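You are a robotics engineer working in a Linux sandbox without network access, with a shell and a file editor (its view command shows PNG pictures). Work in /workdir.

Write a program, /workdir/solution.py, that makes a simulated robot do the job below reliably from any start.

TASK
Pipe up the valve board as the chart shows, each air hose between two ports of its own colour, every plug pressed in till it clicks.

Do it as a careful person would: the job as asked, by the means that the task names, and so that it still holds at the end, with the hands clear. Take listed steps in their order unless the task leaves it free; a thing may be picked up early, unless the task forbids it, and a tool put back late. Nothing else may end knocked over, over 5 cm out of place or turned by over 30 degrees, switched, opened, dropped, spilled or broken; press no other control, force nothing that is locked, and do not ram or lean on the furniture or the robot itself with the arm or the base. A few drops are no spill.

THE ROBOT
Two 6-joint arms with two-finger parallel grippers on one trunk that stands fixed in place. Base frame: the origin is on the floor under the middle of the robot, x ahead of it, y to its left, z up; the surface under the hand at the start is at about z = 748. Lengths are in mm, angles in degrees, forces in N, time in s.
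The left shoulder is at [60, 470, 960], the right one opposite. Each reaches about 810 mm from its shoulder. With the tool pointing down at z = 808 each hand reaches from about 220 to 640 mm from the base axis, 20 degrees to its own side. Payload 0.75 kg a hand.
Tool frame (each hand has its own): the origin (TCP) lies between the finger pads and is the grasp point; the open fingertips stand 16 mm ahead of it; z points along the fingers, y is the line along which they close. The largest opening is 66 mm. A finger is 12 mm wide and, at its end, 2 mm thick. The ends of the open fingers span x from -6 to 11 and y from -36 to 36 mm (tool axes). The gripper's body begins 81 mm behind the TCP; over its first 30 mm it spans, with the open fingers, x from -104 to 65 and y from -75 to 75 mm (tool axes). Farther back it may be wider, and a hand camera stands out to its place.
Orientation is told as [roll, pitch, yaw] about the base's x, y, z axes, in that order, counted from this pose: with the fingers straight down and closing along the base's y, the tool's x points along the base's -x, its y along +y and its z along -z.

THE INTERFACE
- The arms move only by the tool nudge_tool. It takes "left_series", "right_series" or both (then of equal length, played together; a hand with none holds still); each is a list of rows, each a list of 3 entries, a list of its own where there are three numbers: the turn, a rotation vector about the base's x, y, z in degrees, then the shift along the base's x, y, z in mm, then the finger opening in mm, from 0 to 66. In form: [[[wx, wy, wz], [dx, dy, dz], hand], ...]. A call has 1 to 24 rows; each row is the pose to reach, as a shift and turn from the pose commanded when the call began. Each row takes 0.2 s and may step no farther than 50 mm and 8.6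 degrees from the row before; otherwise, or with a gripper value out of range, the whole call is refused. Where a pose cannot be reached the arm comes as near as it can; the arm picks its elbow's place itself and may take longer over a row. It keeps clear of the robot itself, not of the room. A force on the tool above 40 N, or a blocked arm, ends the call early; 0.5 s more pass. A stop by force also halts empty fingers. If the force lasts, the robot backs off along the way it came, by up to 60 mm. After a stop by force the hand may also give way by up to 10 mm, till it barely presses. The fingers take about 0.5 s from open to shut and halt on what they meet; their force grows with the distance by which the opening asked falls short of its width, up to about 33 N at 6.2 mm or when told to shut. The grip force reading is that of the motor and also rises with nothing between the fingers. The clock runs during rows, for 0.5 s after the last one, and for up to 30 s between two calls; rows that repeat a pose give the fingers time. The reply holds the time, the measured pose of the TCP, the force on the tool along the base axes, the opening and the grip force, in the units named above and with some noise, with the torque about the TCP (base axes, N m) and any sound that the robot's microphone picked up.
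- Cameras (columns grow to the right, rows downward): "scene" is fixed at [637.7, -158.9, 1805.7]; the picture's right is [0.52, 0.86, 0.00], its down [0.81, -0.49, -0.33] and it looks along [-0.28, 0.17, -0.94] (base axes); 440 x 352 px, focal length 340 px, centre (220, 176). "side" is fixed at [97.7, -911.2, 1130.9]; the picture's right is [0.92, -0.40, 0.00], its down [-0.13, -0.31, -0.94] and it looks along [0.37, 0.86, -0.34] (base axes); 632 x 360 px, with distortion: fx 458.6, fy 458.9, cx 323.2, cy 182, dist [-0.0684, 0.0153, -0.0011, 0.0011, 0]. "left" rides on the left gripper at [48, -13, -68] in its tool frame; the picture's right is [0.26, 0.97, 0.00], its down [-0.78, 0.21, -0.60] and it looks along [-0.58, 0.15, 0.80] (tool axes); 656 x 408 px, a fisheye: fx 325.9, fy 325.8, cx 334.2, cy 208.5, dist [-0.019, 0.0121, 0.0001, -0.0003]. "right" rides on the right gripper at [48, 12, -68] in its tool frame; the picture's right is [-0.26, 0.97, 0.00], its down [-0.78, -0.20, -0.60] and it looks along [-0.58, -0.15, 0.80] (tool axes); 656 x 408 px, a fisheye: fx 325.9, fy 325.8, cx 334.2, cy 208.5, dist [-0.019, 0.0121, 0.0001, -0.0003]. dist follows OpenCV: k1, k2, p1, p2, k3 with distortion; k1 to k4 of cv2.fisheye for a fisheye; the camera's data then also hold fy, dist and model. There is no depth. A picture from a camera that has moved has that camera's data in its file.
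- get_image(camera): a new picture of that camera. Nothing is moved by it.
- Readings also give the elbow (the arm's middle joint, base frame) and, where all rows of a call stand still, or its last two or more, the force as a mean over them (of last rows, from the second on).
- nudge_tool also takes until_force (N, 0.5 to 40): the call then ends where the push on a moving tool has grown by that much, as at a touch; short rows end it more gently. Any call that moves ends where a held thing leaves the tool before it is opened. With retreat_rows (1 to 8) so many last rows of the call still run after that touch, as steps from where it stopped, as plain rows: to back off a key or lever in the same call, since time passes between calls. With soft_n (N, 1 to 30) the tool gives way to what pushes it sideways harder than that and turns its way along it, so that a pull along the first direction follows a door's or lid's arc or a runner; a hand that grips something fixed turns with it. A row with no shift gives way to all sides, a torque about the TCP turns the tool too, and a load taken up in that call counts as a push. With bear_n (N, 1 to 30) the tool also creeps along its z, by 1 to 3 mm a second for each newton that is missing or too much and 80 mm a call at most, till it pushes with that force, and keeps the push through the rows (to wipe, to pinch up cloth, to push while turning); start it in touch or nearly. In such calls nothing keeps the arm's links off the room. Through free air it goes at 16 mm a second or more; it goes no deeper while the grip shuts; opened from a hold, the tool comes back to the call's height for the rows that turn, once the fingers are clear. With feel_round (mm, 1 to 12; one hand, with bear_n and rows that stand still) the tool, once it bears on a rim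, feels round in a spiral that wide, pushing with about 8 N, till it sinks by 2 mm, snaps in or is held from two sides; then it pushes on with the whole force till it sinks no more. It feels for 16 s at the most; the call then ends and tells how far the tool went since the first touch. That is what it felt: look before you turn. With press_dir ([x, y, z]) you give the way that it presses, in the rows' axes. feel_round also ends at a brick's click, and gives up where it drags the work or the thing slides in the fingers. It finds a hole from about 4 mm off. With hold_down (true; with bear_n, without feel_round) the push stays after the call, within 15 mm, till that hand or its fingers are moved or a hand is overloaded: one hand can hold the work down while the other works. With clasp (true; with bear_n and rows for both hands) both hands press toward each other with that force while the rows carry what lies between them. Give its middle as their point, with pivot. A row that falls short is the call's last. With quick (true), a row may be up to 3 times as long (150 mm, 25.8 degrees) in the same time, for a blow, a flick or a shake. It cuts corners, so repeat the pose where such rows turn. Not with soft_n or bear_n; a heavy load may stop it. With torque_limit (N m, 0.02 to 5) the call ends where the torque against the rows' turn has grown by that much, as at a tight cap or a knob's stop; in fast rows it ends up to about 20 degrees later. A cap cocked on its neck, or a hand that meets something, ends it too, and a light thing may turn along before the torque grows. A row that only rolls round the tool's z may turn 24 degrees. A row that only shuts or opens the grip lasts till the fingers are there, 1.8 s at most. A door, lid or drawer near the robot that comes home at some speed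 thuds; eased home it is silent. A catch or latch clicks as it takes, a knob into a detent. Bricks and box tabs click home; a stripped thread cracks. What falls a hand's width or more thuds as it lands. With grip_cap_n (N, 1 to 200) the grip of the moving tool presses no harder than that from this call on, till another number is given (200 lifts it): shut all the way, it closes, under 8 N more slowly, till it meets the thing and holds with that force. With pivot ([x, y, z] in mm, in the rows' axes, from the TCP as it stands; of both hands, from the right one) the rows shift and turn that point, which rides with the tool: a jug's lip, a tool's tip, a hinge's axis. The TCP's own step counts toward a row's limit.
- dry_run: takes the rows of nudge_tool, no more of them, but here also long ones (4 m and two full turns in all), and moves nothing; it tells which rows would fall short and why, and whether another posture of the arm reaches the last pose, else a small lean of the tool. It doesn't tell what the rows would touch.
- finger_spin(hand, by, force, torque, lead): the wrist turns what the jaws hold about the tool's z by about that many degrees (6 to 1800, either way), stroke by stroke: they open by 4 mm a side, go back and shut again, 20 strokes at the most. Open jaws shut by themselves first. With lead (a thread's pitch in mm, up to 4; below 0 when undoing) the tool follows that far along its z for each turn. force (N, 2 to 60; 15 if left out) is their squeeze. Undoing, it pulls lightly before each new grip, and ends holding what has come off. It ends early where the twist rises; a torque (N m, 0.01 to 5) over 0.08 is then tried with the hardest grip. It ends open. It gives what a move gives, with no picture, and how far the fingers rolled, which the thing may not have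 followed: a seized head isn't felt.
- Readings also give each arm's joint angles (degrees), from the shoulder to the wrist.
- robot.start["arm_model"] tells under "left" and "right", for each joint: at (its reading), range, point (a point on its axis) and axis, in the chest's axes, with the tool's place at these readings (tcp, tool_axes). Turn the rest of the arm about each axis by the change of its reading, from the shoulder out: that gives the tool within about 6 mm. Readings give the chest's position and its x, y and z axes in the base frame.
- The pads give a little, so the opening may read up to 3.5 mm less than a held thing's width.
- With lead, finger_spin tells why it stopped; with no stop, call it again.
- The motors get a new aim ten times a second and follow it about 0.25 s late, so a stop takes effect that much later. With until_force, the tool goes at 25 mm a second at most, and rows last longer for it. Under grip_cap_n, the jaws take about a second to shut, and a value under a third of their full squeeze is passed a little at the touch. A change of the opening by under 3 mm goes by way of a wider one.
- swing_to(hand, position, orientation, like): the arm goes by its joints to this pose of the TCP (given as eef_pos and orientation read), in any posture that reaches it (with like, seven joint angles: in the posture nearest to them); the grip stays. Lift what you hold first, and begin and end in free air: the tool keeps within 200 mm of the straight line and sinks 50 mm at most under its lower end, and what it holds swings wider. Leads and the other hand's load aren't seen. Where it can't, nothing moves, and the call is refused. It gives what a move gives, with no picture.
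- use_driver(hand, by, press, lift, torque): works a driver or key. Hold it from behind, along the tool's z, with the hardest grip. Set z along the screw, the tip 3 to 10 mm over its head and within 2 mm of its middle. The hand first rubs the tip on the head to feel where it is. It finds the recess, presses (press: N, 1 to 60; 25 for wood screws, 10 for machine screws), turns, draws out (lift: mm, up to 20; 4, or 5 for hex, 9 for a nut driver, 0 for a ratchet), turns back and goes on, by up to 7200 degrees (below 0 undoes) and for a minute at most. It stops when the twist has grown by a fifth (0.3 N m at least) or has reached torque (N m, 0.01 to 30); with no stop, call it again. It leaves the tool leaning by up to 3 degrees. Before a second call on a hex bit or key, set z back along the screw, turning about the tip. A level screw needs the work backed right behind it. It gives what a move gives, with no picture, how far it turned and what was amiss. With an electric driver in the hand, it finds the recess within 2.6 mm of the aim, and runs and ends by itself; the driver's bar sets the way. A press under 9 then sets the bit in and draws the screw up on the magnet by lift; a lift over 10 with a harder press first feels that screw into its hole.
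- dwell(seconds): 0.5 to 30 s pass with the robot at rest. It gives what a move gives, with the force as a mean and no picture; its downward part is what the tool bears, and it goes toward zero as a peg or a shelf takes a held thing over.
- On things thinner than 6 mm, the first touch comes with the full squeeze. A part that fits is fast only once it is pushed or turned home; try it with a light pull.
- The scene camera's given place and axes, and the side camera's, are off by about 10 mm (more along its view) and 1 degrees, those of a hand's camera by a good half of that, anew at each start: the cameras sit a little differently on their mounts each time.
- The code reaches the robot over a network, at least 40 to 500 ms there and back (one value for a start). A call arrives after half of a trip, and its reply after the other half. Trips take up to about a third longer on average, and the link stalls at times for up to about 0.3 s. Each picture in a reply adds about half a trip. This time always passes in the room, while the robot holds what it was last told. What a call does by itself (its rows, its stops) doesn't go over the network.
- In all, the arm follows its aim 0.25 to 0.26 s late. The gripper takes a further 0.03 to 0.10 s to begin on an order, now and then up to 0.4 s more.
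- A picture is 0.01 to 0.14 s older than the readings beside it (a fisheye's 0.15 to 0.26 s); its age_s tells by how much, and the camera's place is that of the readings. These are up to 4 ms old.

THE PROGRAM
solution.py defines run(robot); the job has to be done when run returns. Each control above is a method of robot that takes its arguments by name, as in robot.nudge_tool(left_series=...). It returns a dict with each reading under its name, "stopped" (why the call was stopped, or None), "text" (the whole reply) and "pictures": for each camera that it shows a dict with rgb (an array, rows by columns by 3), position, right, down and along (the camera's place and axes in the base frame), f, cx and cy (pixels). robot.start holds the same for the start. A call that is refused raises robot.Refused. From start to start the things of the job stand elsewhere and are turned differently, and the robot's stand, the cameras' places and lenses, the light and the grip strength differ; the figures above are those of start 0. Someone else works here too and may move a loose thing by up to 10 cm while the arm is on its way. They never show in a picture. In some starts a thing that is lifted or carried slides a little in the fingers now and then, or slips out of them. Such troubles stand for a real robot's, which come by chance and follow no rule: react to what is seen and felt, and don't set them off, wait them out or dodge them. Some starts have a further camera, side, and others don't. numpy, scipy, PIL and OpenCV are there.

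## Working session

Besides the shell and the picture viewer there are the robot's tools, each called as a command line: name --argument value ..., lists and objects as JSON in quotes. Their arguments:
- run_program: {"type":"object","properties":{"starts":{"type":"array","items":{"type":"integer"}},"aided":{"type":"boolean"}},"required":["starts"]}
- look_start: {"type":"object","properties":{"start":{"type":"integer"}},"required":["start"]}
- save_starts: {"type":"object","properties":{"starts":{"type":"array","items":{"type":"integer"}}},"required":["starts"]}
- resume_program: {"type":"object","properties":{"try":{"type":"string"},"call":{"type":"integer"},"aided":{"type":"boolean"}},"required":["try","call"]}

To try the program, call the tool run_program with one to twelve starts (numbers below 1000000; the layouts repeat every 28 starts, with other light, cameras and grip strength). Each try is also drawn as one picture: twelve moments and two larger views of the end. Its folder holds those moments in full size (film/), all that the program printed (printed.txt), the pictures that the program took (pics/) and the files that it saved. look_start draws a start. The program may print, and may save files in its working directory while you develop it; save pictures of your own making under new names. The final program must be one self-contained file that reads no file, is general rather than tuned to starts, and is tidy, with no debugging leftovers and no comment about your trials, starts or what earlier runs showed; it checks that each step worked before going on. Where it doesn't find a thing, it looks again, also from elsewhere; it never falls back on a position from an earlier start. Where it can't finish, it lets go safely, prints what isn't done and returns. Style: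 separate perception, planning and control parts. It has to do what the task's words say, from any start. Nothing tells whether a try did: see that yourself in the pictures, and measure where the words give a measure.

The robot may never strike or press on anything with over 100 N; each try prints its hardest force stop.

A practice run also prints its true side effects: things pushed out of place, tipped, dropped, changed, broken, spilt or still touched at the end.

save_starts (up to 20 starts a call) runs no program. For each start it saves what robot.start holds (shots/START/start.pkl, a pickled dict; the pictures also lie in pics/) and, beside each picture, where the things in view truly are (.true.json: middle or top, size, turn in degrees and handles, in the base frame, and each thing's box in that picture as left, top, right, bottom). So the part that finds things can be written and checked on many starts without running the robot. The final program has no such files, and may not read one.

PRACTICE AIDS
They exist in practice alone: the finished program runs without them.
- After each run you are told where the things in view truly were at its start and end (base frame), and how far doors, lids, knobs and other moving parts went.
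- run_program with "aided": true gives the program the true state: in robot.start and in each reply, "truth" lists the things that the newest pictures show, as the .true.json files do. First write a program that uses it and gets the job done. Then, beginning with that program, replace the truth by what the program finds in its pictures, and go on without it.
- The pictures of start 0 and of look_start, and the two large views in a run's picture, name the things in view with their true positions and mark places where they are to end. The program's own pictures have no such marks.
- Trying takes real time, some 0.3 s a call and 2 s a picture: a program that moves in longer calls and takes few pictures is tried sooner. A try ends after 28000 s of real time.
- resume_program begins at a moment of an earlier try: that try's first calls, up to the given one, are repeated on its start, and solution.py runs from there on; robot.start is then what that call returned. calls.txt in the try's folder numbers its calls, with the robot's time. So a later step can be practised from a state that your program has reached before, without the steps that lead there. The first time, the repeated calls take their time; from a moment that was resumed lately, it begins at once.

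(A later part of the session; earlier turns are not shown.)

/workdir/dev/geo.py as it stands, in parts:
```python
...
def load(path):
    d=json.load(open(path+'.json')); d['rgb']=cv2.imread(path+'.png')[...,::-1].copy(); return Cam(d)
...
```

run_program --starts '[200,201,202,203,204,205,206,207,208,209,210,211]'

```text
start 200: the program ran to its end; ended at 1249 s after 695 calls; force stops 0; side effects: none; picture: runs/023_start200/film.png
truly, at the start (base frame, mm): red air hose middle [263.0, 324.0, 744.0]; red hose plug middle [249.0, 205.0, 746.0], turned 4.0 degrees; red hose plug middle [294.0, 208.0, 746.0], turned 4.0 degrees; blue air hose middle [363.0, 327.0, 744.0]; blue hose plug middle [369.0, 208.0, 746.0], turned 14.0 degrees; blue hose plug middle [413.0, 219.0, 746.0], turned 14.0 degrees; yellow air hose middle [268.0, -401.0, 744.0]; yellow hose plug middle [252.0, -282.0, 746.0], turned -4.0 degrees; yellow hose plug middle [298.0, -285.0, 746.0], turned -4.0 degrees; blue air hose middle [458.0, -419.0, 744.0]; blue hose plug middle [411.0, -308.0, 746.0], turned 12.0 degrees; blue hose plug middle [456.0, -299.0, 746.0], turned 12.0 degrees; yellow air hose middle [480.0, 336.0, 744.0]; yellow hose plug middle [470.0, 217.0, 746.0], turned 6.0 degrees; yellow hose plug middle [516.0, 220.0, 746.0], turned 7.0 degrees; blue air hose middle [559.0, 332.0, 744.0]
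truly, at the end (base frame, mm): red air hose middle [429.0, 74.0, 901.0]; red hose plug middle [335.0, 55.0, 803.0], turned 65.0 degrees; red hose plug middle [532.0, 82.0, 803.0], turned 114.0 degrees; blue air hose middle [462.0, 10.0, 909.0]; blue hose plug middle [533.0, -50.0, 803.0], turned 130.0 degrees; blue hose plug middle [418.0, 93.0, 803.0], turned 132.0 degrees; yellow air hose middle [470.0, -195.0, 905.0]; yellow hose plug middle [418.0, -163.0, 803.0], turned 156.0 degrees; yellow hose plug middle [533.0, -182.0, 803.0], turned 127.0 degrees; blue air hose middle [488.0, -104.0, 916.0]; blue hose plug middle [533.0, -138.0, 803.0], turned 119.0 degrees; blue hose plug middle [418.0, -87.0, 803.0], turned 12.0 degrees; yellow air hose middle [460.0, -55.0, 908.0]; yellow hose plug middle [533.0, -94.0, 803.0], turned 139.0 degrees; yellow hose plug middle [418.0, 17.0, 803.0], turned 171.0 degrees; blue air hose middle [424.0, 7.0, 899.0]
Trying again: the right hand lost its hold.
All 7 hoses are plugged in as the chart shows.

start 201: the program ran to its end; ended at 1185 s after 605 calls; force stops 0; side effects: none; picture: runs/023_start201/film.png
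truly, at the start (base frame, mm): red air hose middle [396.0, 348.0, 750.0]; red hose plug middle [299.0, 283.0, 747.0], turned 117.0 degrees; red hose plug middle [342.0, 247.0, 748.0], turned 168.0 degrees; blue air hose middle [410.0, 370.0, 746.0]; blue hose plug middle [398.0, 252.0, 747.0], turned -1.0 degrees; blue hose plug middle [425.0, 254.0, 746.0], turned -3.0 degrees; yellow air hose middle [353.0, -364.0, 744.0]; yellow hose plug middle [301.0, -256.0, 746.0], turned 15.0 degrees; yellow hose plug middle [345.0, -244.0, 746.0], turned 15.0 degrees; blue air hose middle [439.0, -392.0, 744.0]; blue hose plug middle [412.0, -275.0, 746.0], turned 2.0 degrees; blue hose plug middle [458.0, -274.0, 746.0], turned 2.0 degrees; yellow air hose middle [502.0, 356.0, 744.0]; yellow hose plug middle [472.0, 240.0, 746.0], turned -4.0 degrees; yellow hose plug middle [518.0, 237.0, 746.0], turned -4.0 degrees; blue air hose middle [575.0, 353.0, 744.0]
truly, at the end (base frame, mm): red air hose middle [432.0, 126.0, 900.0]; red hose plug middle [532.0, 132.0, 803.0], turned -57.0 degrees; red hose plug middle [335.0, 105.0, 803.0], turned -101.0 degrees; blue air hose middle [427.0, 52.0, 900.0]; blue hose plug middle [335.0, 3.0, 803.0], turned 54.0 degrees; blue hose plug middle [533.0, 88.0, 803.0], turned 123.0 degrees; yellow air hose middle [470.0, -143.0, 905.0]; yellow hose plug middle [418.0, -113.0, 803.0], turned 173.0 degrees; yellow hose plug middle [533.0, -132.0, 803.0], turned 120.0 degrees; blue air hose middle [490.0, -41.0, 912.0]; blue hose plug middle [533.0, -88.0, 803.0], turned 117.0 degrees; blue hose plug middle [418.0, -37.0, 803.0], turned 6.0 degrees; yellow air hose middle [477.0, 6.0, 912.0]; yellow hose plug middle [533.0, -44.0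, 803.0], turned 133.0 degrees; yellow hose plug middle [418.0, 67.0, 803.0], turned -159.0 degrees; blue air hose middle [518.0, 92.0, 865.0]
All 7 hoses are plugged in as the chart shows.

start 202: the program ran to its end; ended at 1194 s after 625 calls; force stops 0; side effects: none; picture: runs/023_start202/film.png
truly, at the start (base frame, mm): red air hose middle [272.0, 389.0, 744.0]; red hose plug middle [289.0, 270.0, 746.0], turned 19.0 degrees; red hose plug middle [332.0, 285.0, 746.0], turned 19.0 degrees; blue air hose middle [376.0, 336.0, 745.0]; blue hose plug middle [361.0, 218.0, 746.0], turned 7.0 degrees; blue hose plug middle [407.0, 224.0, 746.0], turned 6.0 degrees; yellow air hose middle [236.0, -336.0, 743.0]; yellow hose plug middle [257.0, -217.0, 746.0], turned -21.0 degrees; yellow hose plug middle [300.0, -234.0, 746.0], turned -21.0 degrees; blue air hose middle [437.0, -347.0, 744.0]; blue hose plug middle [407.0, -231.0, 746.0], turned 4.0 degrees; blue hose plug middle [453.0, -228.0, 746.0], turned 4.0 degrees; yellow air hose middle [414.0, 405.0, 744.0]; yellow hose plug middle [397.0, 286.0, 746.0], turned 2.0 degrees; yellow hose plug middle [443.0, 288.0, 746.0], turned 2.0 degrees; blue air hose middle [551.0, 386.0, 744.0]
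truly, at the end (base frame, mm): red air hose middle [444.0, 90.0, 900.0]; red hose plug middle [533.0, 132.0, 803.0], turned 111.0 degrees; red hose plug middle [335.0, 105.0, 803.0], turned -98.0 degrees; blue air hose middle [437.0, 17.0, 903.0]; blue hose plug middle [533.0, 88.0, 803.0], turned 122.0 degrees; blue hose plug middle [335.0, 3.0, 803.0], turned -117.0 degrees; yellow air hose middle [471.0, -140.0, 909.0]; yellow hose plug middle [418.0, -113.0, 803.0], turned 164.0 degrees; yellow hose plug middle [533.0, -132.0, 803.0], turned 150.0 degrees; blue air hose middle [468.0, -72.0, 910.0]; blue hose plug middle [418.0, -37.0, 803.0], turned -175.0 degrees; blue hose plug middle [533.0, -88.0, 803.0], turned 119.0 degrees; yellow air hose middle [423.0, 4.0, 898.0]; yellow hose plug middle [335.0, -73.0, 803.0], turned 78.0 degrees; yellow hose plug middle [532.0, 44.0, 803.0], turned 113.0 degrees; blue air hose middle [512.0, 71.0, 867.0]
All 7 hoses are plugged in as the chart shows.

start 203: the program ran to its end; ended at 1517 s after 813 calls; force stops 0; side effects: none; picture: runs/023_start203/film.png
truly, at the start (base frame, mm): red air hose middle [291.0, 318.0, 746.0]; red hose plug middle [280.0, 200.0, 746.0], turned 4.0 degrees; red hose plug middle [299.0, 201.0, 746.0], turned -13.0 degrees; blue air hose middle [350.0, 308.0, 747.0]; blue hose plug middle [366.0, 191.0, 747.0], turned 19.0 degrees; blue hose plug middle [408.0, 201.0, 746.0], turned 19.0 degrees; yellow air hose middle [391.0, -415.0, 744.0]; yellow hose plug middle [321.0, -317.0, 746.0], turned 24.0 degrees; yellow hose plug middle [363.0, -298.0, 746.0], turned 24.0 degrees; blue air hose middle [519.0, -425.0, 748.0]; blue hose plug middle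 [403.0, -382.0, 753.0], turned 51.0 degrees; blue hose plug middle [464.0, -310.0, 750.0], turned 39.0 degrees; yellow air hose middle [457.0, 333.0, 744.0]; yellow hose plug middle [465.0, 213.0, 746.0], turned 15.0 degrees; yellow hose plug middle [510.0, 225.0, 746.0], turned 15.0 degrees; blue air hose middle [605.0, 331.0, 744.0]
truly, at the end (base frame, mm): red air hose middle [442.0, 52.0, 906.0]; red hose plug middle [533.0, 82.0, 803.0], turned 134.0 degrees; red hose plug middle [335.0, 55.0, 803.0], turned -112.0 degrees; blue air hose middle [477.0, -119.0, 916.0]; blue hose plug middle [533.0, -138.0, 803.0], turned 122.0 degrees; blue hose plug middle [418.0, -87.0, 803.0], turned 169.0 degrees; yellow air hose middle [446.0, -80.0, 902.0]; yellow hose plug middle [335.0, -123.0, 803.0], turned 38.0 degrees; yellow hose plug middle [533.0, -6.0, 803.0], turned -65.0 degrees; blue air hose middle [440.0, -11.0, 907.0]; blue hose plug middle [335.0, -47.0, 803.0], turned 58.0 degrees; blue hose plug middle [533.0, 38.0, 803.0], turned -70.0 degrees; yellow air hose middle [463.0, -51.0, 913.0]; yellow hose plug middle [418.0, 17.0, 803.0], turned -132.0 degrees; yellow hose plug middle [533.0, -94.0, 803.0], turned -69.0 degrees; blue air hose middle [517.0, 39.0, 872.0]
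Trying again: the plug has turned in the left hand.
Trying again: the blue hose doesn't hang free.
Trying again: the blue hose doesn't hang free.
Trying again: the blue hose doesn't hang free.
Trying again: the blue hose doesn't hang free.
Trying again: the right hand missed the blue hose.
All 7 hoses are plugged in as the chart shows.

start 204: the program ran to its end; ended at 1223 s after 618 calls; force stops 0; side effects: none; picture: runs/023_start204/film.png
truly, at the start (base frame, mm): red air hose middle [259.0, 378.0, 744.0]; red hose plug middle [273.0, 259.0, 746.0], turned 18.0 degrees; red hose plug middle [317.0, 273.0, 746.0], turned 18.0 degrees; blue air hose middle [400.0, 363.0, 744.0]; blue hose plug middle [371.0, 247.0, 746.0], turned -3.0 degrees; blue hose plug middle [417.0, 245.0, 746.0], turned -3.0 degrees; yellow air hose middle [304.0, -387.0, 744.0]; yellow hose plug middle [287.0, -268.0, 746.0], turned -3.0 degrees; yellow hose plug middle [333.0, -271.0, 746.0], turned -3.0 degrees; blue air hose middle [384.0, -337.0, 744.0]; blue hose plug middle [375.0, -218.0, 746.0], turned -7.0 degrees; blue hose plug middle [421.0, -223.0, 746.0], turned -7.0 degrees; yellow air hose middle [468.0, 387.0, 744.0]; yellow hose plug middle [456.0, 268.0, 746.0], turned 5.0 degrees; yellow hose plug middle [501.0, 272.0, 746.0], turned 5.0 degrees; blue air hose middle [604.0, 299.0, 744.0]
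truly, at the end (base frame, mm): red air hose middle [434.0, 113.0, 901.0]; red hose plug middle [335.0, 105.0, 803.0], turned 100.0 degrees; red hose plug middle [533.0, 132.0, 803.0], turned 87.0 degrees; blue air hose middle [518.0, 92.0, 857.0]; blue hose plug middle [418.0, 143.0, 803.0], turned 136.0 degrees; blue hose plug middle [533.0, 0.0, 803.0], turned -78.0 degrees; yellow air hose middle [471.0, -141.0, 906.0]; yellow hose plug middle [418.0, -113.0, 803.0], turned 161.0 degrees; yellow hose plug middle [533.0, -132.0, 803.0], turned 118.0 degrees; blue air hose middle [468.0, -72.0, 909.0]; blue hose plug middle [418.0, -37.0, 803.0], turned 164.0 degrees; blue hose plug middle [533.0, -88.0, 803.0], turned 121.0 degrees; yellow air hose middle [464.0, -7.0, 906.0]; yellow hose plug middle [533.0, -44.0, 803.0], turned 128.0 degrees; yellow hose plug middle [418.0, 67.0, 803.0], turned -143.0 degrees; blue air hose middle [446.0, 24.0, 903.0]
All 7 hoses are plugged in as the chart shows.

start 205: the program ran to its end; ended at 1479 s after 719 calls; force stops 0; side effects: none; picture: runs/023_start205/film.png
truly, at the start (base frame, mm): red air hose middle [296.0, 286.0, 744.0]; red hose plug middle [286.0, 167.0, 746.0], turned 6.0 degrees; red hose plug middle [331.0, 171.0, 746.0], turned 6.0 degrees; blue air hose middle [376.0, 297.0, 745.0]; blue hose plug middle [369.0, 178.0, 746.0], turned 6.0 degrees; blue hose plug middle [387.0, 183.0, 747.0], turned -13.0 degrees; yellow air hose middle [334.0, -435.0, 745.0]; yellow hose plug middle [293.0, -328.0, 748.0], turned -142.0 degrees; yellow hose plug middle [330.0, -320.0, 746.0], turned 175.0 degrees; blue air hose middle [409.0, -390.0, 745.0]; blue hose plug middle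 [422.0, -269.0, 746.0], turned -17.0 degrees; blue hose plug middle [467.0, -286.0, 746.0], turned -18.0 degrees; yellow air hose middle [426.0, 309.0, 746.0]; yellow hose plug middle [502.0, 219.0, 746.0], turned 54.0 degrees; yellow hose plug middle [535.0, 254.0, 746.0], turned 52.0 degrees; blue air hose middle [549.0, 308.0, 744.0]
truly, at the end (base frame, mm): red air hose middle [431.0, 66.0, 904.0]; red hose plug middle [335.0, 55.0, 803.0], turned 26.0 degrees; red hose plug middle [533.0, 82.0, 803.0], turned 112.0 degrees; blue air hose middle [434.0, -8.0, 909.0]; blue hose plug middle [533.0, 38.0, 803.0], turned 120.0 degrees; blue hose plug middle [335.0, -47.0, 803.0], turned -171.0 degrees; yellow air hose middle [481.0, -167.0, 917.0]; yellow hose plug middle [418.0, -163.0, 803.0], turned -161.0 degrees; yellow hose plug middle [533.0, -182.0, 803.0], turned -61.0 degrees; blue air hose middle [472.0, -113.0, 912.0]; blue hose plug middle [418.0, -87.0, 803.0], turned -178.0 degrees; blue hose plug middle [533.0, -138.0, 803.0], turned 120.0 degrees; yellow air hose middle [427.0, -49.0, 902.0]; yellow hose plug middle [335.0, -123.0, 803.0], turned 29.0 degrees; yellow hose plug middle [533.0, -6.0, 803.0], turned 91.0 degrees; blue air hose middle [498.0, 4.0, 876.0]
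Trying again: the right hand pushes the hose away.
Trying again: the right hand pushes the hose away.
Trying again: the right hand pushes the hose away.
All 7 hoses are plugged in as the chart shows.

start 206: the program ran to its end; ended at 1190 s after 570 calls; force stops 0; side effects: none; picture: runs/023_start206/film.png
truly, at the start (base frame, mm): red air hose middle [288.0, 392.0, 744.0]; red hose plug middle [272.0, 274.0, 746.0], turned 3.0 degrees; red hose plug middle [318.0, 276.0, 746.0], turned 3.0 degrees; blue air hose middle [436.0, 410.0, 745.0]; blue hose plug middle [388.0, 304.0, 746.0], turned -14.0 degrees; blue hose plug middle [412.0, 294.0, 746.0], turned -21.0 degrees; yellow air hose middle [374.0, -351.0, 744.0]; yellow hose plug middle [331.0, -239.0, 746.0], turned 10.0 degrees; yellow hose plug middle [377.0, -231.0, 746.0], turned 10.0 degrees; blue air hose middle [435.0, -284.0, 744.0]; blue hose plug middle [409.0, -167.0, 746.0], turned 2.0 degrees; blue hose plug middle [455.0, -166.0, 746.0], turned 2.0 degrees; yellow air hose middle [443.0, 424.0, 748.0]; yellow hose plug middle [478.0, 313.0, 746.0], turned -168.0 degrees; yellow hose plug middle [503.0, 327.0, 747.0], turned -150.0 degrees; blue air hose middle [567.0, 390.0, 744.0]
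truly, at the end (base frame, mm): red air hose middle [431.0, 175.0, 899.0]; red hose plug middle [335.0, 155.0, 803.0], turned 98.0 degrees; red hose plug middle [533.0, 182.0, 803.0], turned 119.0 degrees; blue air hose middle [437.0, 91.0, 908.0]; blue hose plug middle [533.0, 138.0, 803.0], turned 120.0 degrees; blue hose plug middle [335.0, 53.0, 803.0], turned -160.0 degrees; yellow air hose middle [460.0, 53.0, 912.0]; yellow hose plug middle [533.0, 6.0, 803.0], turned 107.0 degrees; yellow hose plug middle [418.0, 117.0, 803.0], turned 31.0 degrees; blue air hose middle [486.0, -6.0, 917.0]; blue hose plug middle [533.0, -38.0, 803.0], turned 118.0 degrees; blue hose plug middle [418.0, 13.0, 803.0], turned 11.0 degrees; yellow air hose middle [443.0, 27.0, 904.0]; yellow hose plug middle [335.0, -23.0, 803.0], turned 81.0 degrees; yellow hose plug middle [533.0, 94.0, 803.0], turned -83.0 degrees; blue air hose middle [511.0, 118.0, 850.0]
All 7 hoses are plugged in as the chart shows.

start 207: the program ran to its end; ended at 1151 s after 680 calls; force stops 1, the hardest at 40 N; side effects: none; picture: runs/023_start207/film.png
truly, at the start (base frame, mm): red air hose middle [315.0, 249.0, 744.0]; red hose plug middle [311.0, 129.0, 746.0], turned 9.0 degrees; red hose plug middle [357.0, 136.0, 746.0], turned 9.0 degrees; blue air hose middle [438.0, 268.0, 744.0]; blue hose plug middle [410.0, 152.0, 746.0], turned -2.0 degrees; blue hose plug middle [456.0, 150.0, 746.0], turned -2.0 degrees; yellow air hose middle [287.0, -463.0, 743.0]; yellow hose plug middle [304.0, -345.0, 746.0], turned -19.0 degrees; yellow hose plug middle [347.0, -360.0, 746.0], turned -19.0 degrees; blue air hose middle [463.0, -449.0, 744.0]; blue hose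 plug middle [450.0, -329.0, 746.0], turned -3.0 degrees; blue hose plug middle [488.0, -335.0, 746.0], turned 0.0 degrees; yellow air hose middle [516.0, 246.0, 744.0]; yellow hose plug middle [511.0, 126.0, 746.0], turned 8.0 degrees; yellow hose plug middle [556.0, 133.0, 746.0], turned 8.0 degrees; blue air hose middle [686.0, 246.0, 744.0]
truly, at the end (base frame, mm): red air hose middle [480.0, 21.0, 905.0]; red hose plug middle [385.0, 5.0, 803.0], turned 51.0 degrees; red hose plug middle [583.0, 32.0, 803.0], turned 88.0 degrees; blue air hose middle [516.0, -31.0, 911.0]; blue hose plug middle [468.0, 43.0, 803.0], turned 161.0 degrees; blue hose plug middle [583.0, -100.0, 803.0], turned -77.0 degrees; yellow air hose middle [496.0, -133.0, 876.0]; yellow hose plug middle [386.0, -173.0, 803.0], turned 144.0 degrees; yellow hose plug middle [582.0, -56.0, 803.0], turned 109.0 degrees; blue air hose middle [515.0, -174.0, 908.0]; blue hose plug middle [468.0, -137.0, 803.0], turned 172.0 degrees; blue hose plug middle [583.0, -188.0, 803.0], turned 119.0 degrees; yellow air hose middle [531.0, -88.0, 916.0]; yellow hose plug middle [468.0, -33.0, 803.0], turned -167.0 degrees; yellow hose plug middle [583.0, -144.0, 803.0], turned -64.0 degrees; blue air hose middle [490.0, -62.0, 908.0]
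Trying again: stopped in row 3 (left hand): the force on the tool passed its limit at 40 N (the readings are from after the stop); the commanded pose is now the measured one.
All 7 hoses are plugged in as the chart shows.

start 208: the program ran to its end; ended at 1441 s after 684 calls; force stops 0; side effects: none; picture: runs/023_start208/film.png
truly, at the start (base frame, mm): red air hose middle [293.0, 305.0, 744.0]; red hose plug middle [274.0, 187.0, 746.0], turned 2.0 degrees; red hose plug middle [320.0, 188.0, 746.0], turned 2.0 degrees; blue air hose middle [397.0, 300.0, 744.0]; blue hose plug middle [372.0, 183.0, 746.0], turned -1.0 degrees; blue hose plug middle [417.0, 182.0, 746.0], turned -1.0 degrees; yellow air hose middle [354.0, -410.0, 744.0]; yellow hose plug middle [275.0, -320.0, 746.0], turned 30.0 degrees; yellow hose plug middle [314.0, -296.0, 746.0], turned 30.0 degrees; blue air hose middle [462.0, -407.0, 744.0]; blue hose plug middle [426.0, -293.0, 746.0], turned 8.0 degrees; blue hose plug middle [457.0, -289.0, 746.0], turned 12.0 degrees; yellow air hose middle [499.0, 334.0, 744.0]; yellow hose plug middle [471.0, 217.0, 746.0], turned -3.0 degrees; yellow hose plug middle [517.0, 215.0, 746.0], turned -3.0 degrees; blue air hose middle [605.0, 250.0, 744.0]
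truly, at the end (base frame, mm): red air hose middle [442.0, 43.0, 904.0]; red hose plug middle [533.0, 82.0, 803.0], turned 115.0 degrees; red hose plug middle [335.0, 55.0, 803.0], turned -119.0 degrees; blue air hose middle [458.0, 0.0, 903.0]; blue hose plug middle [533.0, -50.0, 803.0], turned 143.0 degrees; blue hose plug middle [418.0, 93.0, 803.0], turned 131.0 degrees; yellow air hose middle [470.0, -192.0, 905.0]; yellow hose plug middle [418.0, -163.0, 803.0], turned 164.0 degrees; yellow hose plug middle [533.0, -182.0, 803.0], turned 115.0 degrees; blue air hose middle [436.0, -2.0, 908.0]; blue hose plug middle [533.0, 38.0, 803.0], turned 104.0 degrees; blue hose plug middle [335.0, -47.0, 803.0], turned 76.0 degrees; yellow air hose middle [469.0, -48.0, 915.0]; yellow hose plug middle [418.0, 17.0, 803.0], turned -166.0 degrees; yellow hose plug middle [533.0, -94.0, 803.0], turned -56.0 degrees; blue air hose middle [483.0, -106.0, 916.0]
Trying again: the right hand lost its hold.
All 7 hoses are plugged in as the chart shows.

start 209: the program ran to its end; ended at 1332 s after 635 calls; force stops 0; side effects: none; picture: runs/023_start209/film.png
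truly, at the start (base frame, mm): red air hose middle [323.0, 243.0, 744.0]; red hose plug middle [285.0, 129.0, 746.0], turned -7.0 degrees; red hose plug middle [331.0, 123.0, 746.0], turned -7.0 degrees; blue air hose middle [401.0, 294.0, 744.0]; blue hose plug middle [365.0, 180.0, 746.0], turned -6.0 degrees; blue hose plug middle [411.0, 175.0, 746.0], turned -6.0 degrees; yellow air hose middle [328.0, -566.0, 744.0]; yellow hose plug middle [286.0, -454.0, 746.0], turned 10.0 degrees; yellow hose plug middle [320.0, -447.0, 746.0], turned 15.0 degrees; blue air hose middle [397.0, -510.0, 744.0]; blue hose plug middle [405.0, -391.0, 746.0], turned -16.0 degrees; blue hose plug middle [449.0, -401.0, 746.0], turned -15.0 degrees; yellow air hose middle [474.0, 272.0, 744.0]; yellow hose plug middle [447.0, 155.0, 746.0], turned -2.0 degrees; yellow hose plug middle [493.0, 153.0, 746.0], turned -2.0 degrees; blue air hose middle [633.0, 251.0, 744.0]
truly, at the end (base frame, mm): red air hose middle [429.0, 22.0, 900.0]; red hose plug middle [335.0, 5.0, 803.0], turned 76.0 degrees; red hose plug middle [532.0, 32.0, 803.0], turned 120.0 degrees; blue air hose middle [467.0, -37.0, 910.0]; blue hose plug middle [418.0, 43.0, 803.0], turned 134.0 degrees; blue hose plug middle [533.0, -100.0, 803.0], turned -70.0 degrees; yellow air hose middle [436.0, -108.0, 904.0]; yellow hose plug middle [533.0, -56.0, 803.0], turned 127.0 degrees; yellow hose plug middle [335.0, -173.0, 803.0], turned 21.0 degrees; blue air hose middle [470.0, -184.0, 903.0]; blue hose plug middle [419.0, -137.0, 803.0], turned 153.0 degrees; blue hose plug middle [533.0, -188.0, 803.0], turned 121.0 degrees; yellow air hose middle [474.0, -98.0, 913.0]; yellow hose plug middle [533.0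, -144.0, 803.0], turned 115.0 degrees; yellow hose plug middle [418.0, -33.0, 803.0], turned -162.0 degrees; blue air hose middle [442.0, -67.0, 907.0]
All 7 hoses are plugged in as the chart shows.

start 210: the program ran to its end; ended at 1464 s after 704 calls; force stops 0; side effects: none; picture: runs/023_start210/film.png
truly, at the start (base frame, mm): red air hose middle [309.0, 338.0, 744.0]; red hose plug middle [277.0, 223.0, 746.0], turned -5.0 degrees; red hose plug middle [323.0, 219.0, 746.0], turned -5.0 degrees; blue air hose middle [416.0, 302.0, 744.0]; blue hose plug middle [363.0, 195.0, 746.0], turned -15.0 degrees; blue hose plug middle [408.0, 183.0, 746.0], turned -15.0 degrees; yellow air hose middle [261.0, -425.0, 744.0]; yellow hose plug middle [279.0, -306.0, 746.0], turned -20.0 degrees; yellow hose plug middle [323.0, -322.0, 746.0], turned -20.0 degrees; blue air hose middle [357.0, -398.0, 744.0]; blue hose plug middle [389.0, -282.0, 746.0], turned -27.0 degrees; blue hose plug middle [430.0, -303.0, 746.0], turned -27.0 degrees; yellow air hose middle [501.0, 346.0, 744.0]; yellow hose plug middle [469.0, 230.0, 746.0], turned -4.0 degrees; yellow hose plug middle [515.0, 227.0, 746.0], turned -4.0 degrees; blue air hose middle [585.0, 321.0, 744.0]
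truly, at the end (base frame, mm): red air hose middle [438.0, 59.0, 909.0]; red hose plug middle [533.0, 82.0, 803.0], turned 121.0 degrees; red hose plug middle [335.0, 55.0, 803.0], turned -113.0 degrees; blue air hose middle [423.0, 10.0, 890.0]; blue hose plug middle [335.0, -47.0, 803.0], turned 78.0 degrees; blue hose plug middle [532.0, 38.0, 803.0], turned 145.0 degrees; yellow air hose middle [433.0, -56.0, 903.0]; yellow hose plug middle [533.0, -6.0, 803.0], turned 92.0 degrees; yellow hose plug middle [335.0, -123.0, 803.0], turned 39.0 degrees; blue air hose middle [470.0, -116.0, 911.0]; blue hose plug middle [418.0, -87.0, 803.0], turned -175.0 degrees; blue hose plug middle [533.0, -138.0, 803.0], turned 108.0 degrees; yellow air hose middle [476.0, -45.0, 911.0]; yellow hose plug middle [533.0, -94.0, 803.0], turned 140.0 degrees; yellow hose plug middle [418.0, 17.0, 803.0], turned -141.0 degrees; blue air hose middle [514.0, 23.0, 860.0]
Trying again: the right hand lost its hold.
All 7 hoses are plugged in as the chart shows.

start 211: the program ran to its end; ended at 1052 s after 589 calls; force stops 0; side effects: none; picture: runs/023_start211/film.png
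truly, at the start (base frame, mm): red air hose middle [331.0, 307.0, 744.0]; red hose plug middle [263.0, 209.0, 746.0], turned -24.0 degrees; red hose plug middle [305.0, 190.0, 746.0], turned -24.0 degrees; blue air hose middle [422.0, 305.0, 744.0]; blue hose plug middle [375.0, 198.0, 746.0], turned -11.0 degrees; blue hose plug middle [413.0, 184.0, 746.0], turned -14.0 degrees; yellow air hose middle [339.0, -439.0, 744.0]; yellow hose plug middle [316.0, -322.0, 746.0], turned 0.0 degrees; yellow hose plug middle [362.0, -321.0, 746.0], turned 0.0 degrees; blue air hose middle [500.0, -387.0, 749.0]; blue hose plug middle [439.0, -286.0, 747.0], turned -146.0 degrees; blue hose plug middle [466.0, -279.0, 748.0], turned -163.0 degrees; yellow air hose middle [506.0, 287.0, 744.0]; yellow hose plug middle [471.0, 172.0, 746.0], turned -5.0 degrees; yellow hose plug middle [516.0, 168.0, 746.0], turned -7.0 degrees; blue air hose middle [575.0, 288.0, 744.0]
truly, at the end (base frame, mm): red air hose middle [440.0, 46.0, 905.0]; red hose plug middle [533.0, 82.0, 803.0], turned 122.0 degrees; red hose plug middle [335.0, 55.0, 803.0], turned -124.0 degrees; blue air hose middle [478.0, -11.0, 887.0]; blue hose plug middle [418.0, 93.0, 803.0], turned 133.0 degrees; blue hose plug middle [533.0, -50.0, 803.0], turned -80.0 degrees; yellow air hose middle [461.0, -43.0, 913.0]; yellow hose plug middle [533.0, -94.0, 803.0], turned 107.0 degrees; yellow hose plug middle [418.0, 17.0, 803.0], turned 25.0 degrees; blue air hose middle [434.0, -4.0, 908.0]; blue hose plug middle [532.0, 38.0, 803.0], turned 133.0 degrees; blue hose plug middle [335.0, -47.0, 803.0], turned -142.0 degrees; yellow air hose middle [479.0, -183.0, 917.0]; yellow hose plug middle [533.0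, -182.0, 803.0], turned 136.0 degrees; yellow hose plug middle [418.0, -163.0, 803.0], turned 180.0 degrees; blue air hose middle [477.0, -124.0, 914.0]
All 7 hoses are plugged in as the chart shows.
```

```bash
cd /workdir; ls runs/023_start200 runs/023_start200/film; ls runs/023_start200/pics | tail -6; python3 -c "
from PIL import Image; import glob
print(Image.open('runs/023_start200/film.png').size,[Image.open(f).size for f in sorted(glob.glob('runs/023_start200/film/*.png'))][-3:])"; tail -8 runs/023_start200/calls.txt | cut -c1-200
```

```text
runs/023_start200:
calls.txt
film
film.png
pics
printed.txt
solution.py

runs/023_start200/film:
00_0s.png
01_40s.png
02_92s.png
03_143s.png
04_205s.png
05_291s.png
06_450s.png
07_619s.png
08_763s.png
09_897s.png
10_1114s.png
11_1249s.png
748_left.json
748_left.png
751_right.json
751_right.png
753_right.json
753_right.png
(1280, 1000) [(640, 400), (640, 400), (640, 400)]
688 1236.6 s nudge_tool
689 1236.7 s get_image
690 1240.7 s nudge_tool
691 1243.3 s nudge_tool
692 1243.4 s get_image
693 1246.8 s nudge_tool
694 1246.9 s get_image
695 1249.3 s nudge_tool
```

View /workdir/runs/023_start203/film.png

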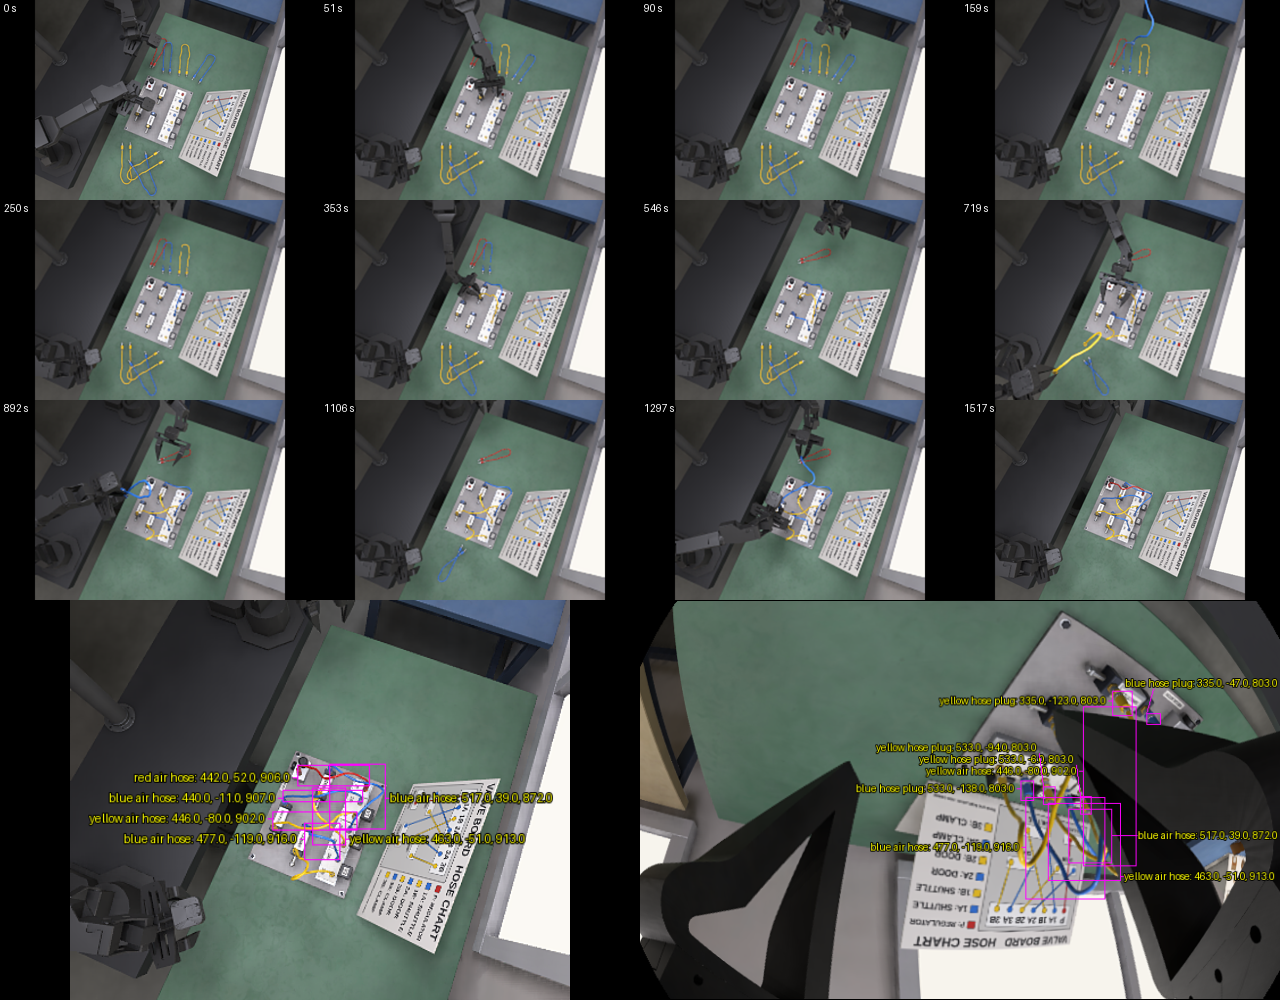

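```bash
cd /workdir; ls runs/023_start200/pics/*.png | wc -l; ls runs/023_start201/pics/*.png | tail -8; cat > tmp/endm.py <<'E'
import sys,glob,cv2,json,numpy as np,os
ims=[]
for d in sorted(glob.glob('runs/%s*'%sys.argv[1]))[int(sys.argv[2]):int(sys.argv[3])]:
    fs=sorted(glob.glob(d+'/pics/*.png'),key=lambda f:int(os.path.basename(f).split('_')[0]))
    row=[]
    r=[f for f in fs[-6:]]
    # trailing right pictures, and the left ones before them
    k=len(fs)
    while 'right' in fs[k-1]: k-=1
    pick=[fs[k-1], fs[k] if k<len(fs) else fs[k-2]]
    for f in pick:
        im=cv2.imread(f)[0:230,150:510]; im=cv2.resize(im,None,fx=1.8,fy=1.8,interpolation=cv2.INTER_CUBIC)
        cv2.putText(im,d[-3:]+' '+os.path.basename(f)[:-4],(5,20),0,0.6,(0,0,255),2); row.append(im)
    ims.append(np.hstack(row))
cv2.imwrite('tmp/o.png',np.vstack(ims))
E
python3 tmp/endm.py 023 0 3
```

```text
161
runs/023_start201/pics/615_right.png
runs/023_start201/pics/617_right.png
runs/023_start201/pics/622_left.png
runs/023_start201/pics/638_right.png
runs/023_start201/pics/653_left.png
runs/023_start201/pics/655_left.png
runs/023_start201/pics/657_left.png
runs/023_start201/pics/661_right.png
```

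View /workdir/tmp/o.png

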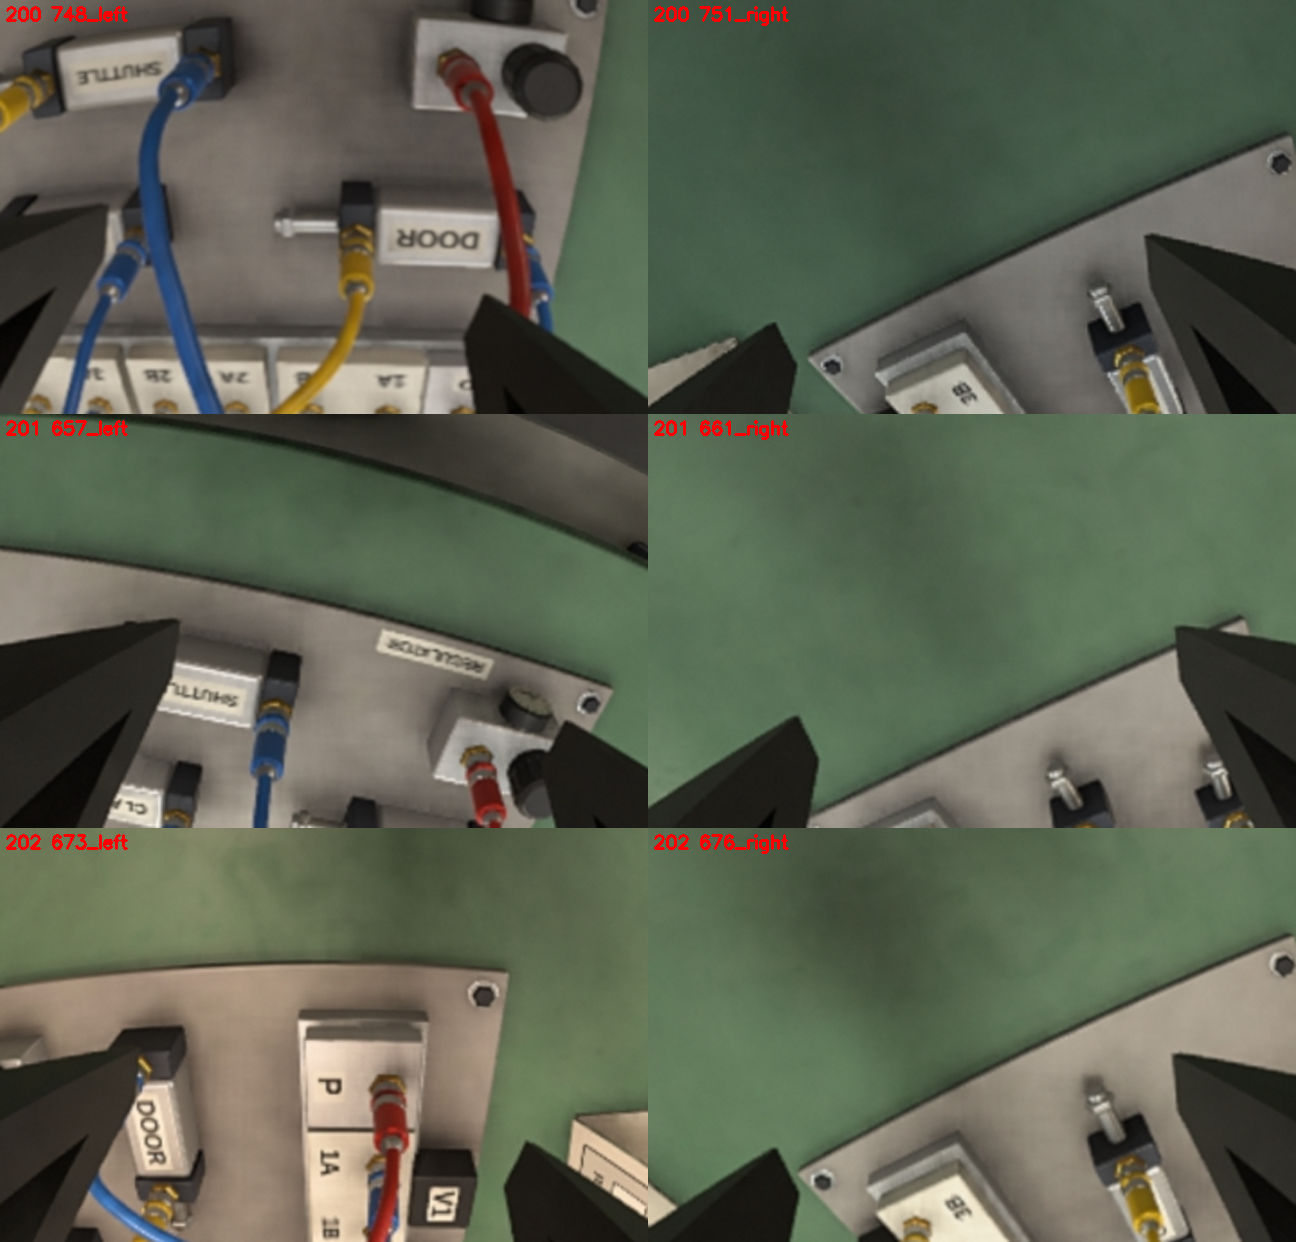

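```bash
cd /workdir; cat > tmp/endm.py <<'E'
import sys,glob,cv2,json,numpy as np,os
ims=[]
for d in sorted(glob.glob('runs/%s*'%sys.argv[1]))[int(sys.argv[2]):int(sys.argv[3])]:
    fs=sorted(glob.glob(d+'/pics/*.png'),key=lambda f:int(os.path.basename(f).split('_')[0]))
    def high(f):
        j=json.load(open(f[:-4]+'.json')); return j['position'][2]>980 and j['along'][2]<-0.6
    k=len(fs)
    while high(fs[k-1]): k-=1
    ins=fs[k:]; L=[f for f in ins if 'left' in f]; R=[f for f in ins if 'right' in f]
    row=[]
    for f in [L[0],L[-1] if len(L)>1 else R[-1],R[0]]:
        im=cv2.imread(f)[120:408,150:510]; im=cv2.resize(im,None,fx=1.4,fy=1.4,interpolation=cv2.INTER_CUBIC)
        cv2.putText(im,d[-3:]+' '+os.path.basename(f)[:-4],(5,20),0,0.6,(0,0,255),2); row.append(im)
    ims.append(np.hstack(row))
cv2.imwrite('tmp/o.png',np.vstack(ims))
E
python3 tmp/endm.py 023 0 3
```

```text
(no output)
```

View /workdir/tmp/o.png

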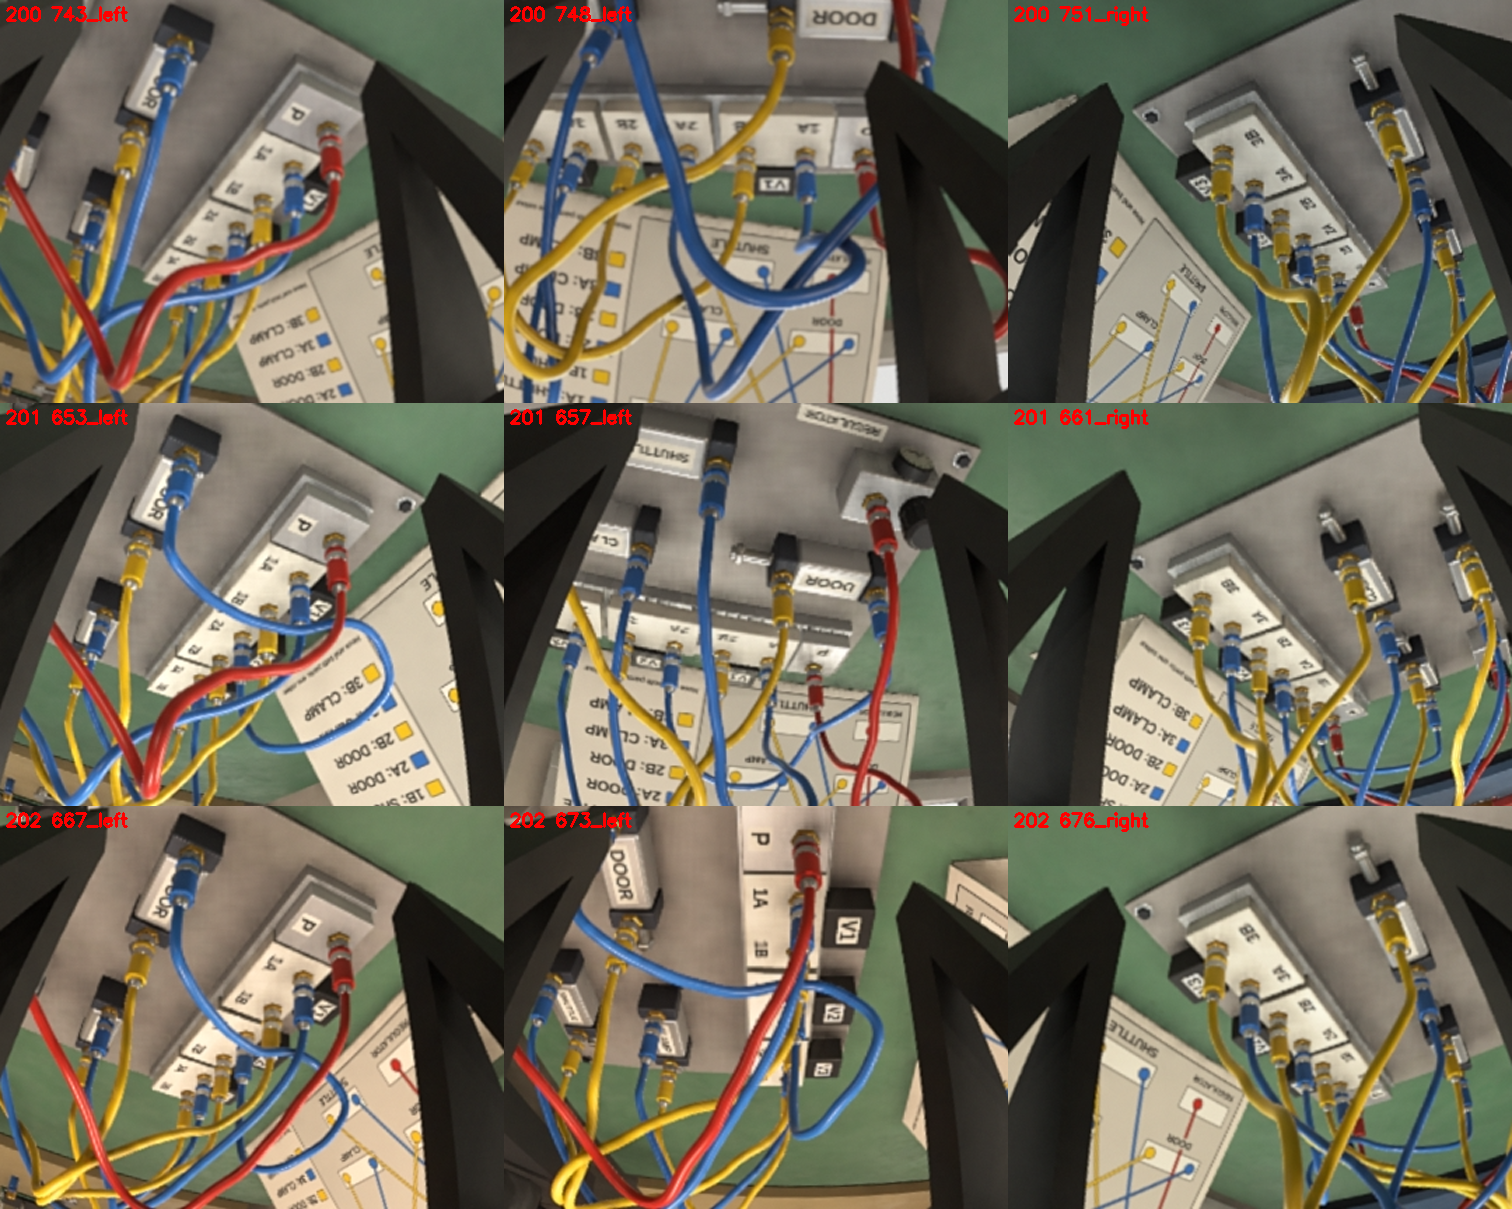

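```bash
cd /workdir; for i in 1 2 3; do python3 tmp/endm.py 023 $((i*3)) $((i*3+3)); cp tmp/o.png tmp/o$i.png; done
```

```text
Traceback (most recent call last):
  File "/workdir/tmp/endm.py", line 11, in <module>
    for f in [L[0],L[-1] if len(L)>1 else R[-1],R[0]]:
                                                ~^^^
IndexError: list index out of range
Traceback (most recent call last):
  File "/workdir/tmp/endm.py", line 11, in <module>
    for f in [L[0],L[-1] if len(L)>1 else R[-1],R[0]]:
                                                ~^^^
IndexError: list index out of range
Traceback (most recent call last):
  File "/workdir/tmp/endm.py", line 11, in <module>
    for f in [L[0],L[-1] if len(L)>1 else R[-1],R[0]]:
                                                ~^^^
IndexError: list index out of range
```

View /workdir/tmp/o1.png

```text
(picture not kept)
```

View /workdir/tmp/o2.png

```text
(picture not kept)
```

View /workdir/tmp/o3.png

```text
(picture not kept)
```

```bash
cd /workdir; sed -i 's/for f in \[L\[0\].*/for f in [L[0],L[min(2,len(L)-1)] if len(L)>1 else ins[-1],R[0] if R else L[min(1,len(L)-1)]]:/' tmp/endm.py; rm tmp/o?.png; for i in 1 2 3; do python3 tmp/endm.py 023 $((i*3)) $((i*3+3)) && cp tmp/o.png tmp/o$i.png; done; ls tmp/o?.png
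```

```text
tmp/o1.png
tmp/o2.png
tmp/o3.png
```

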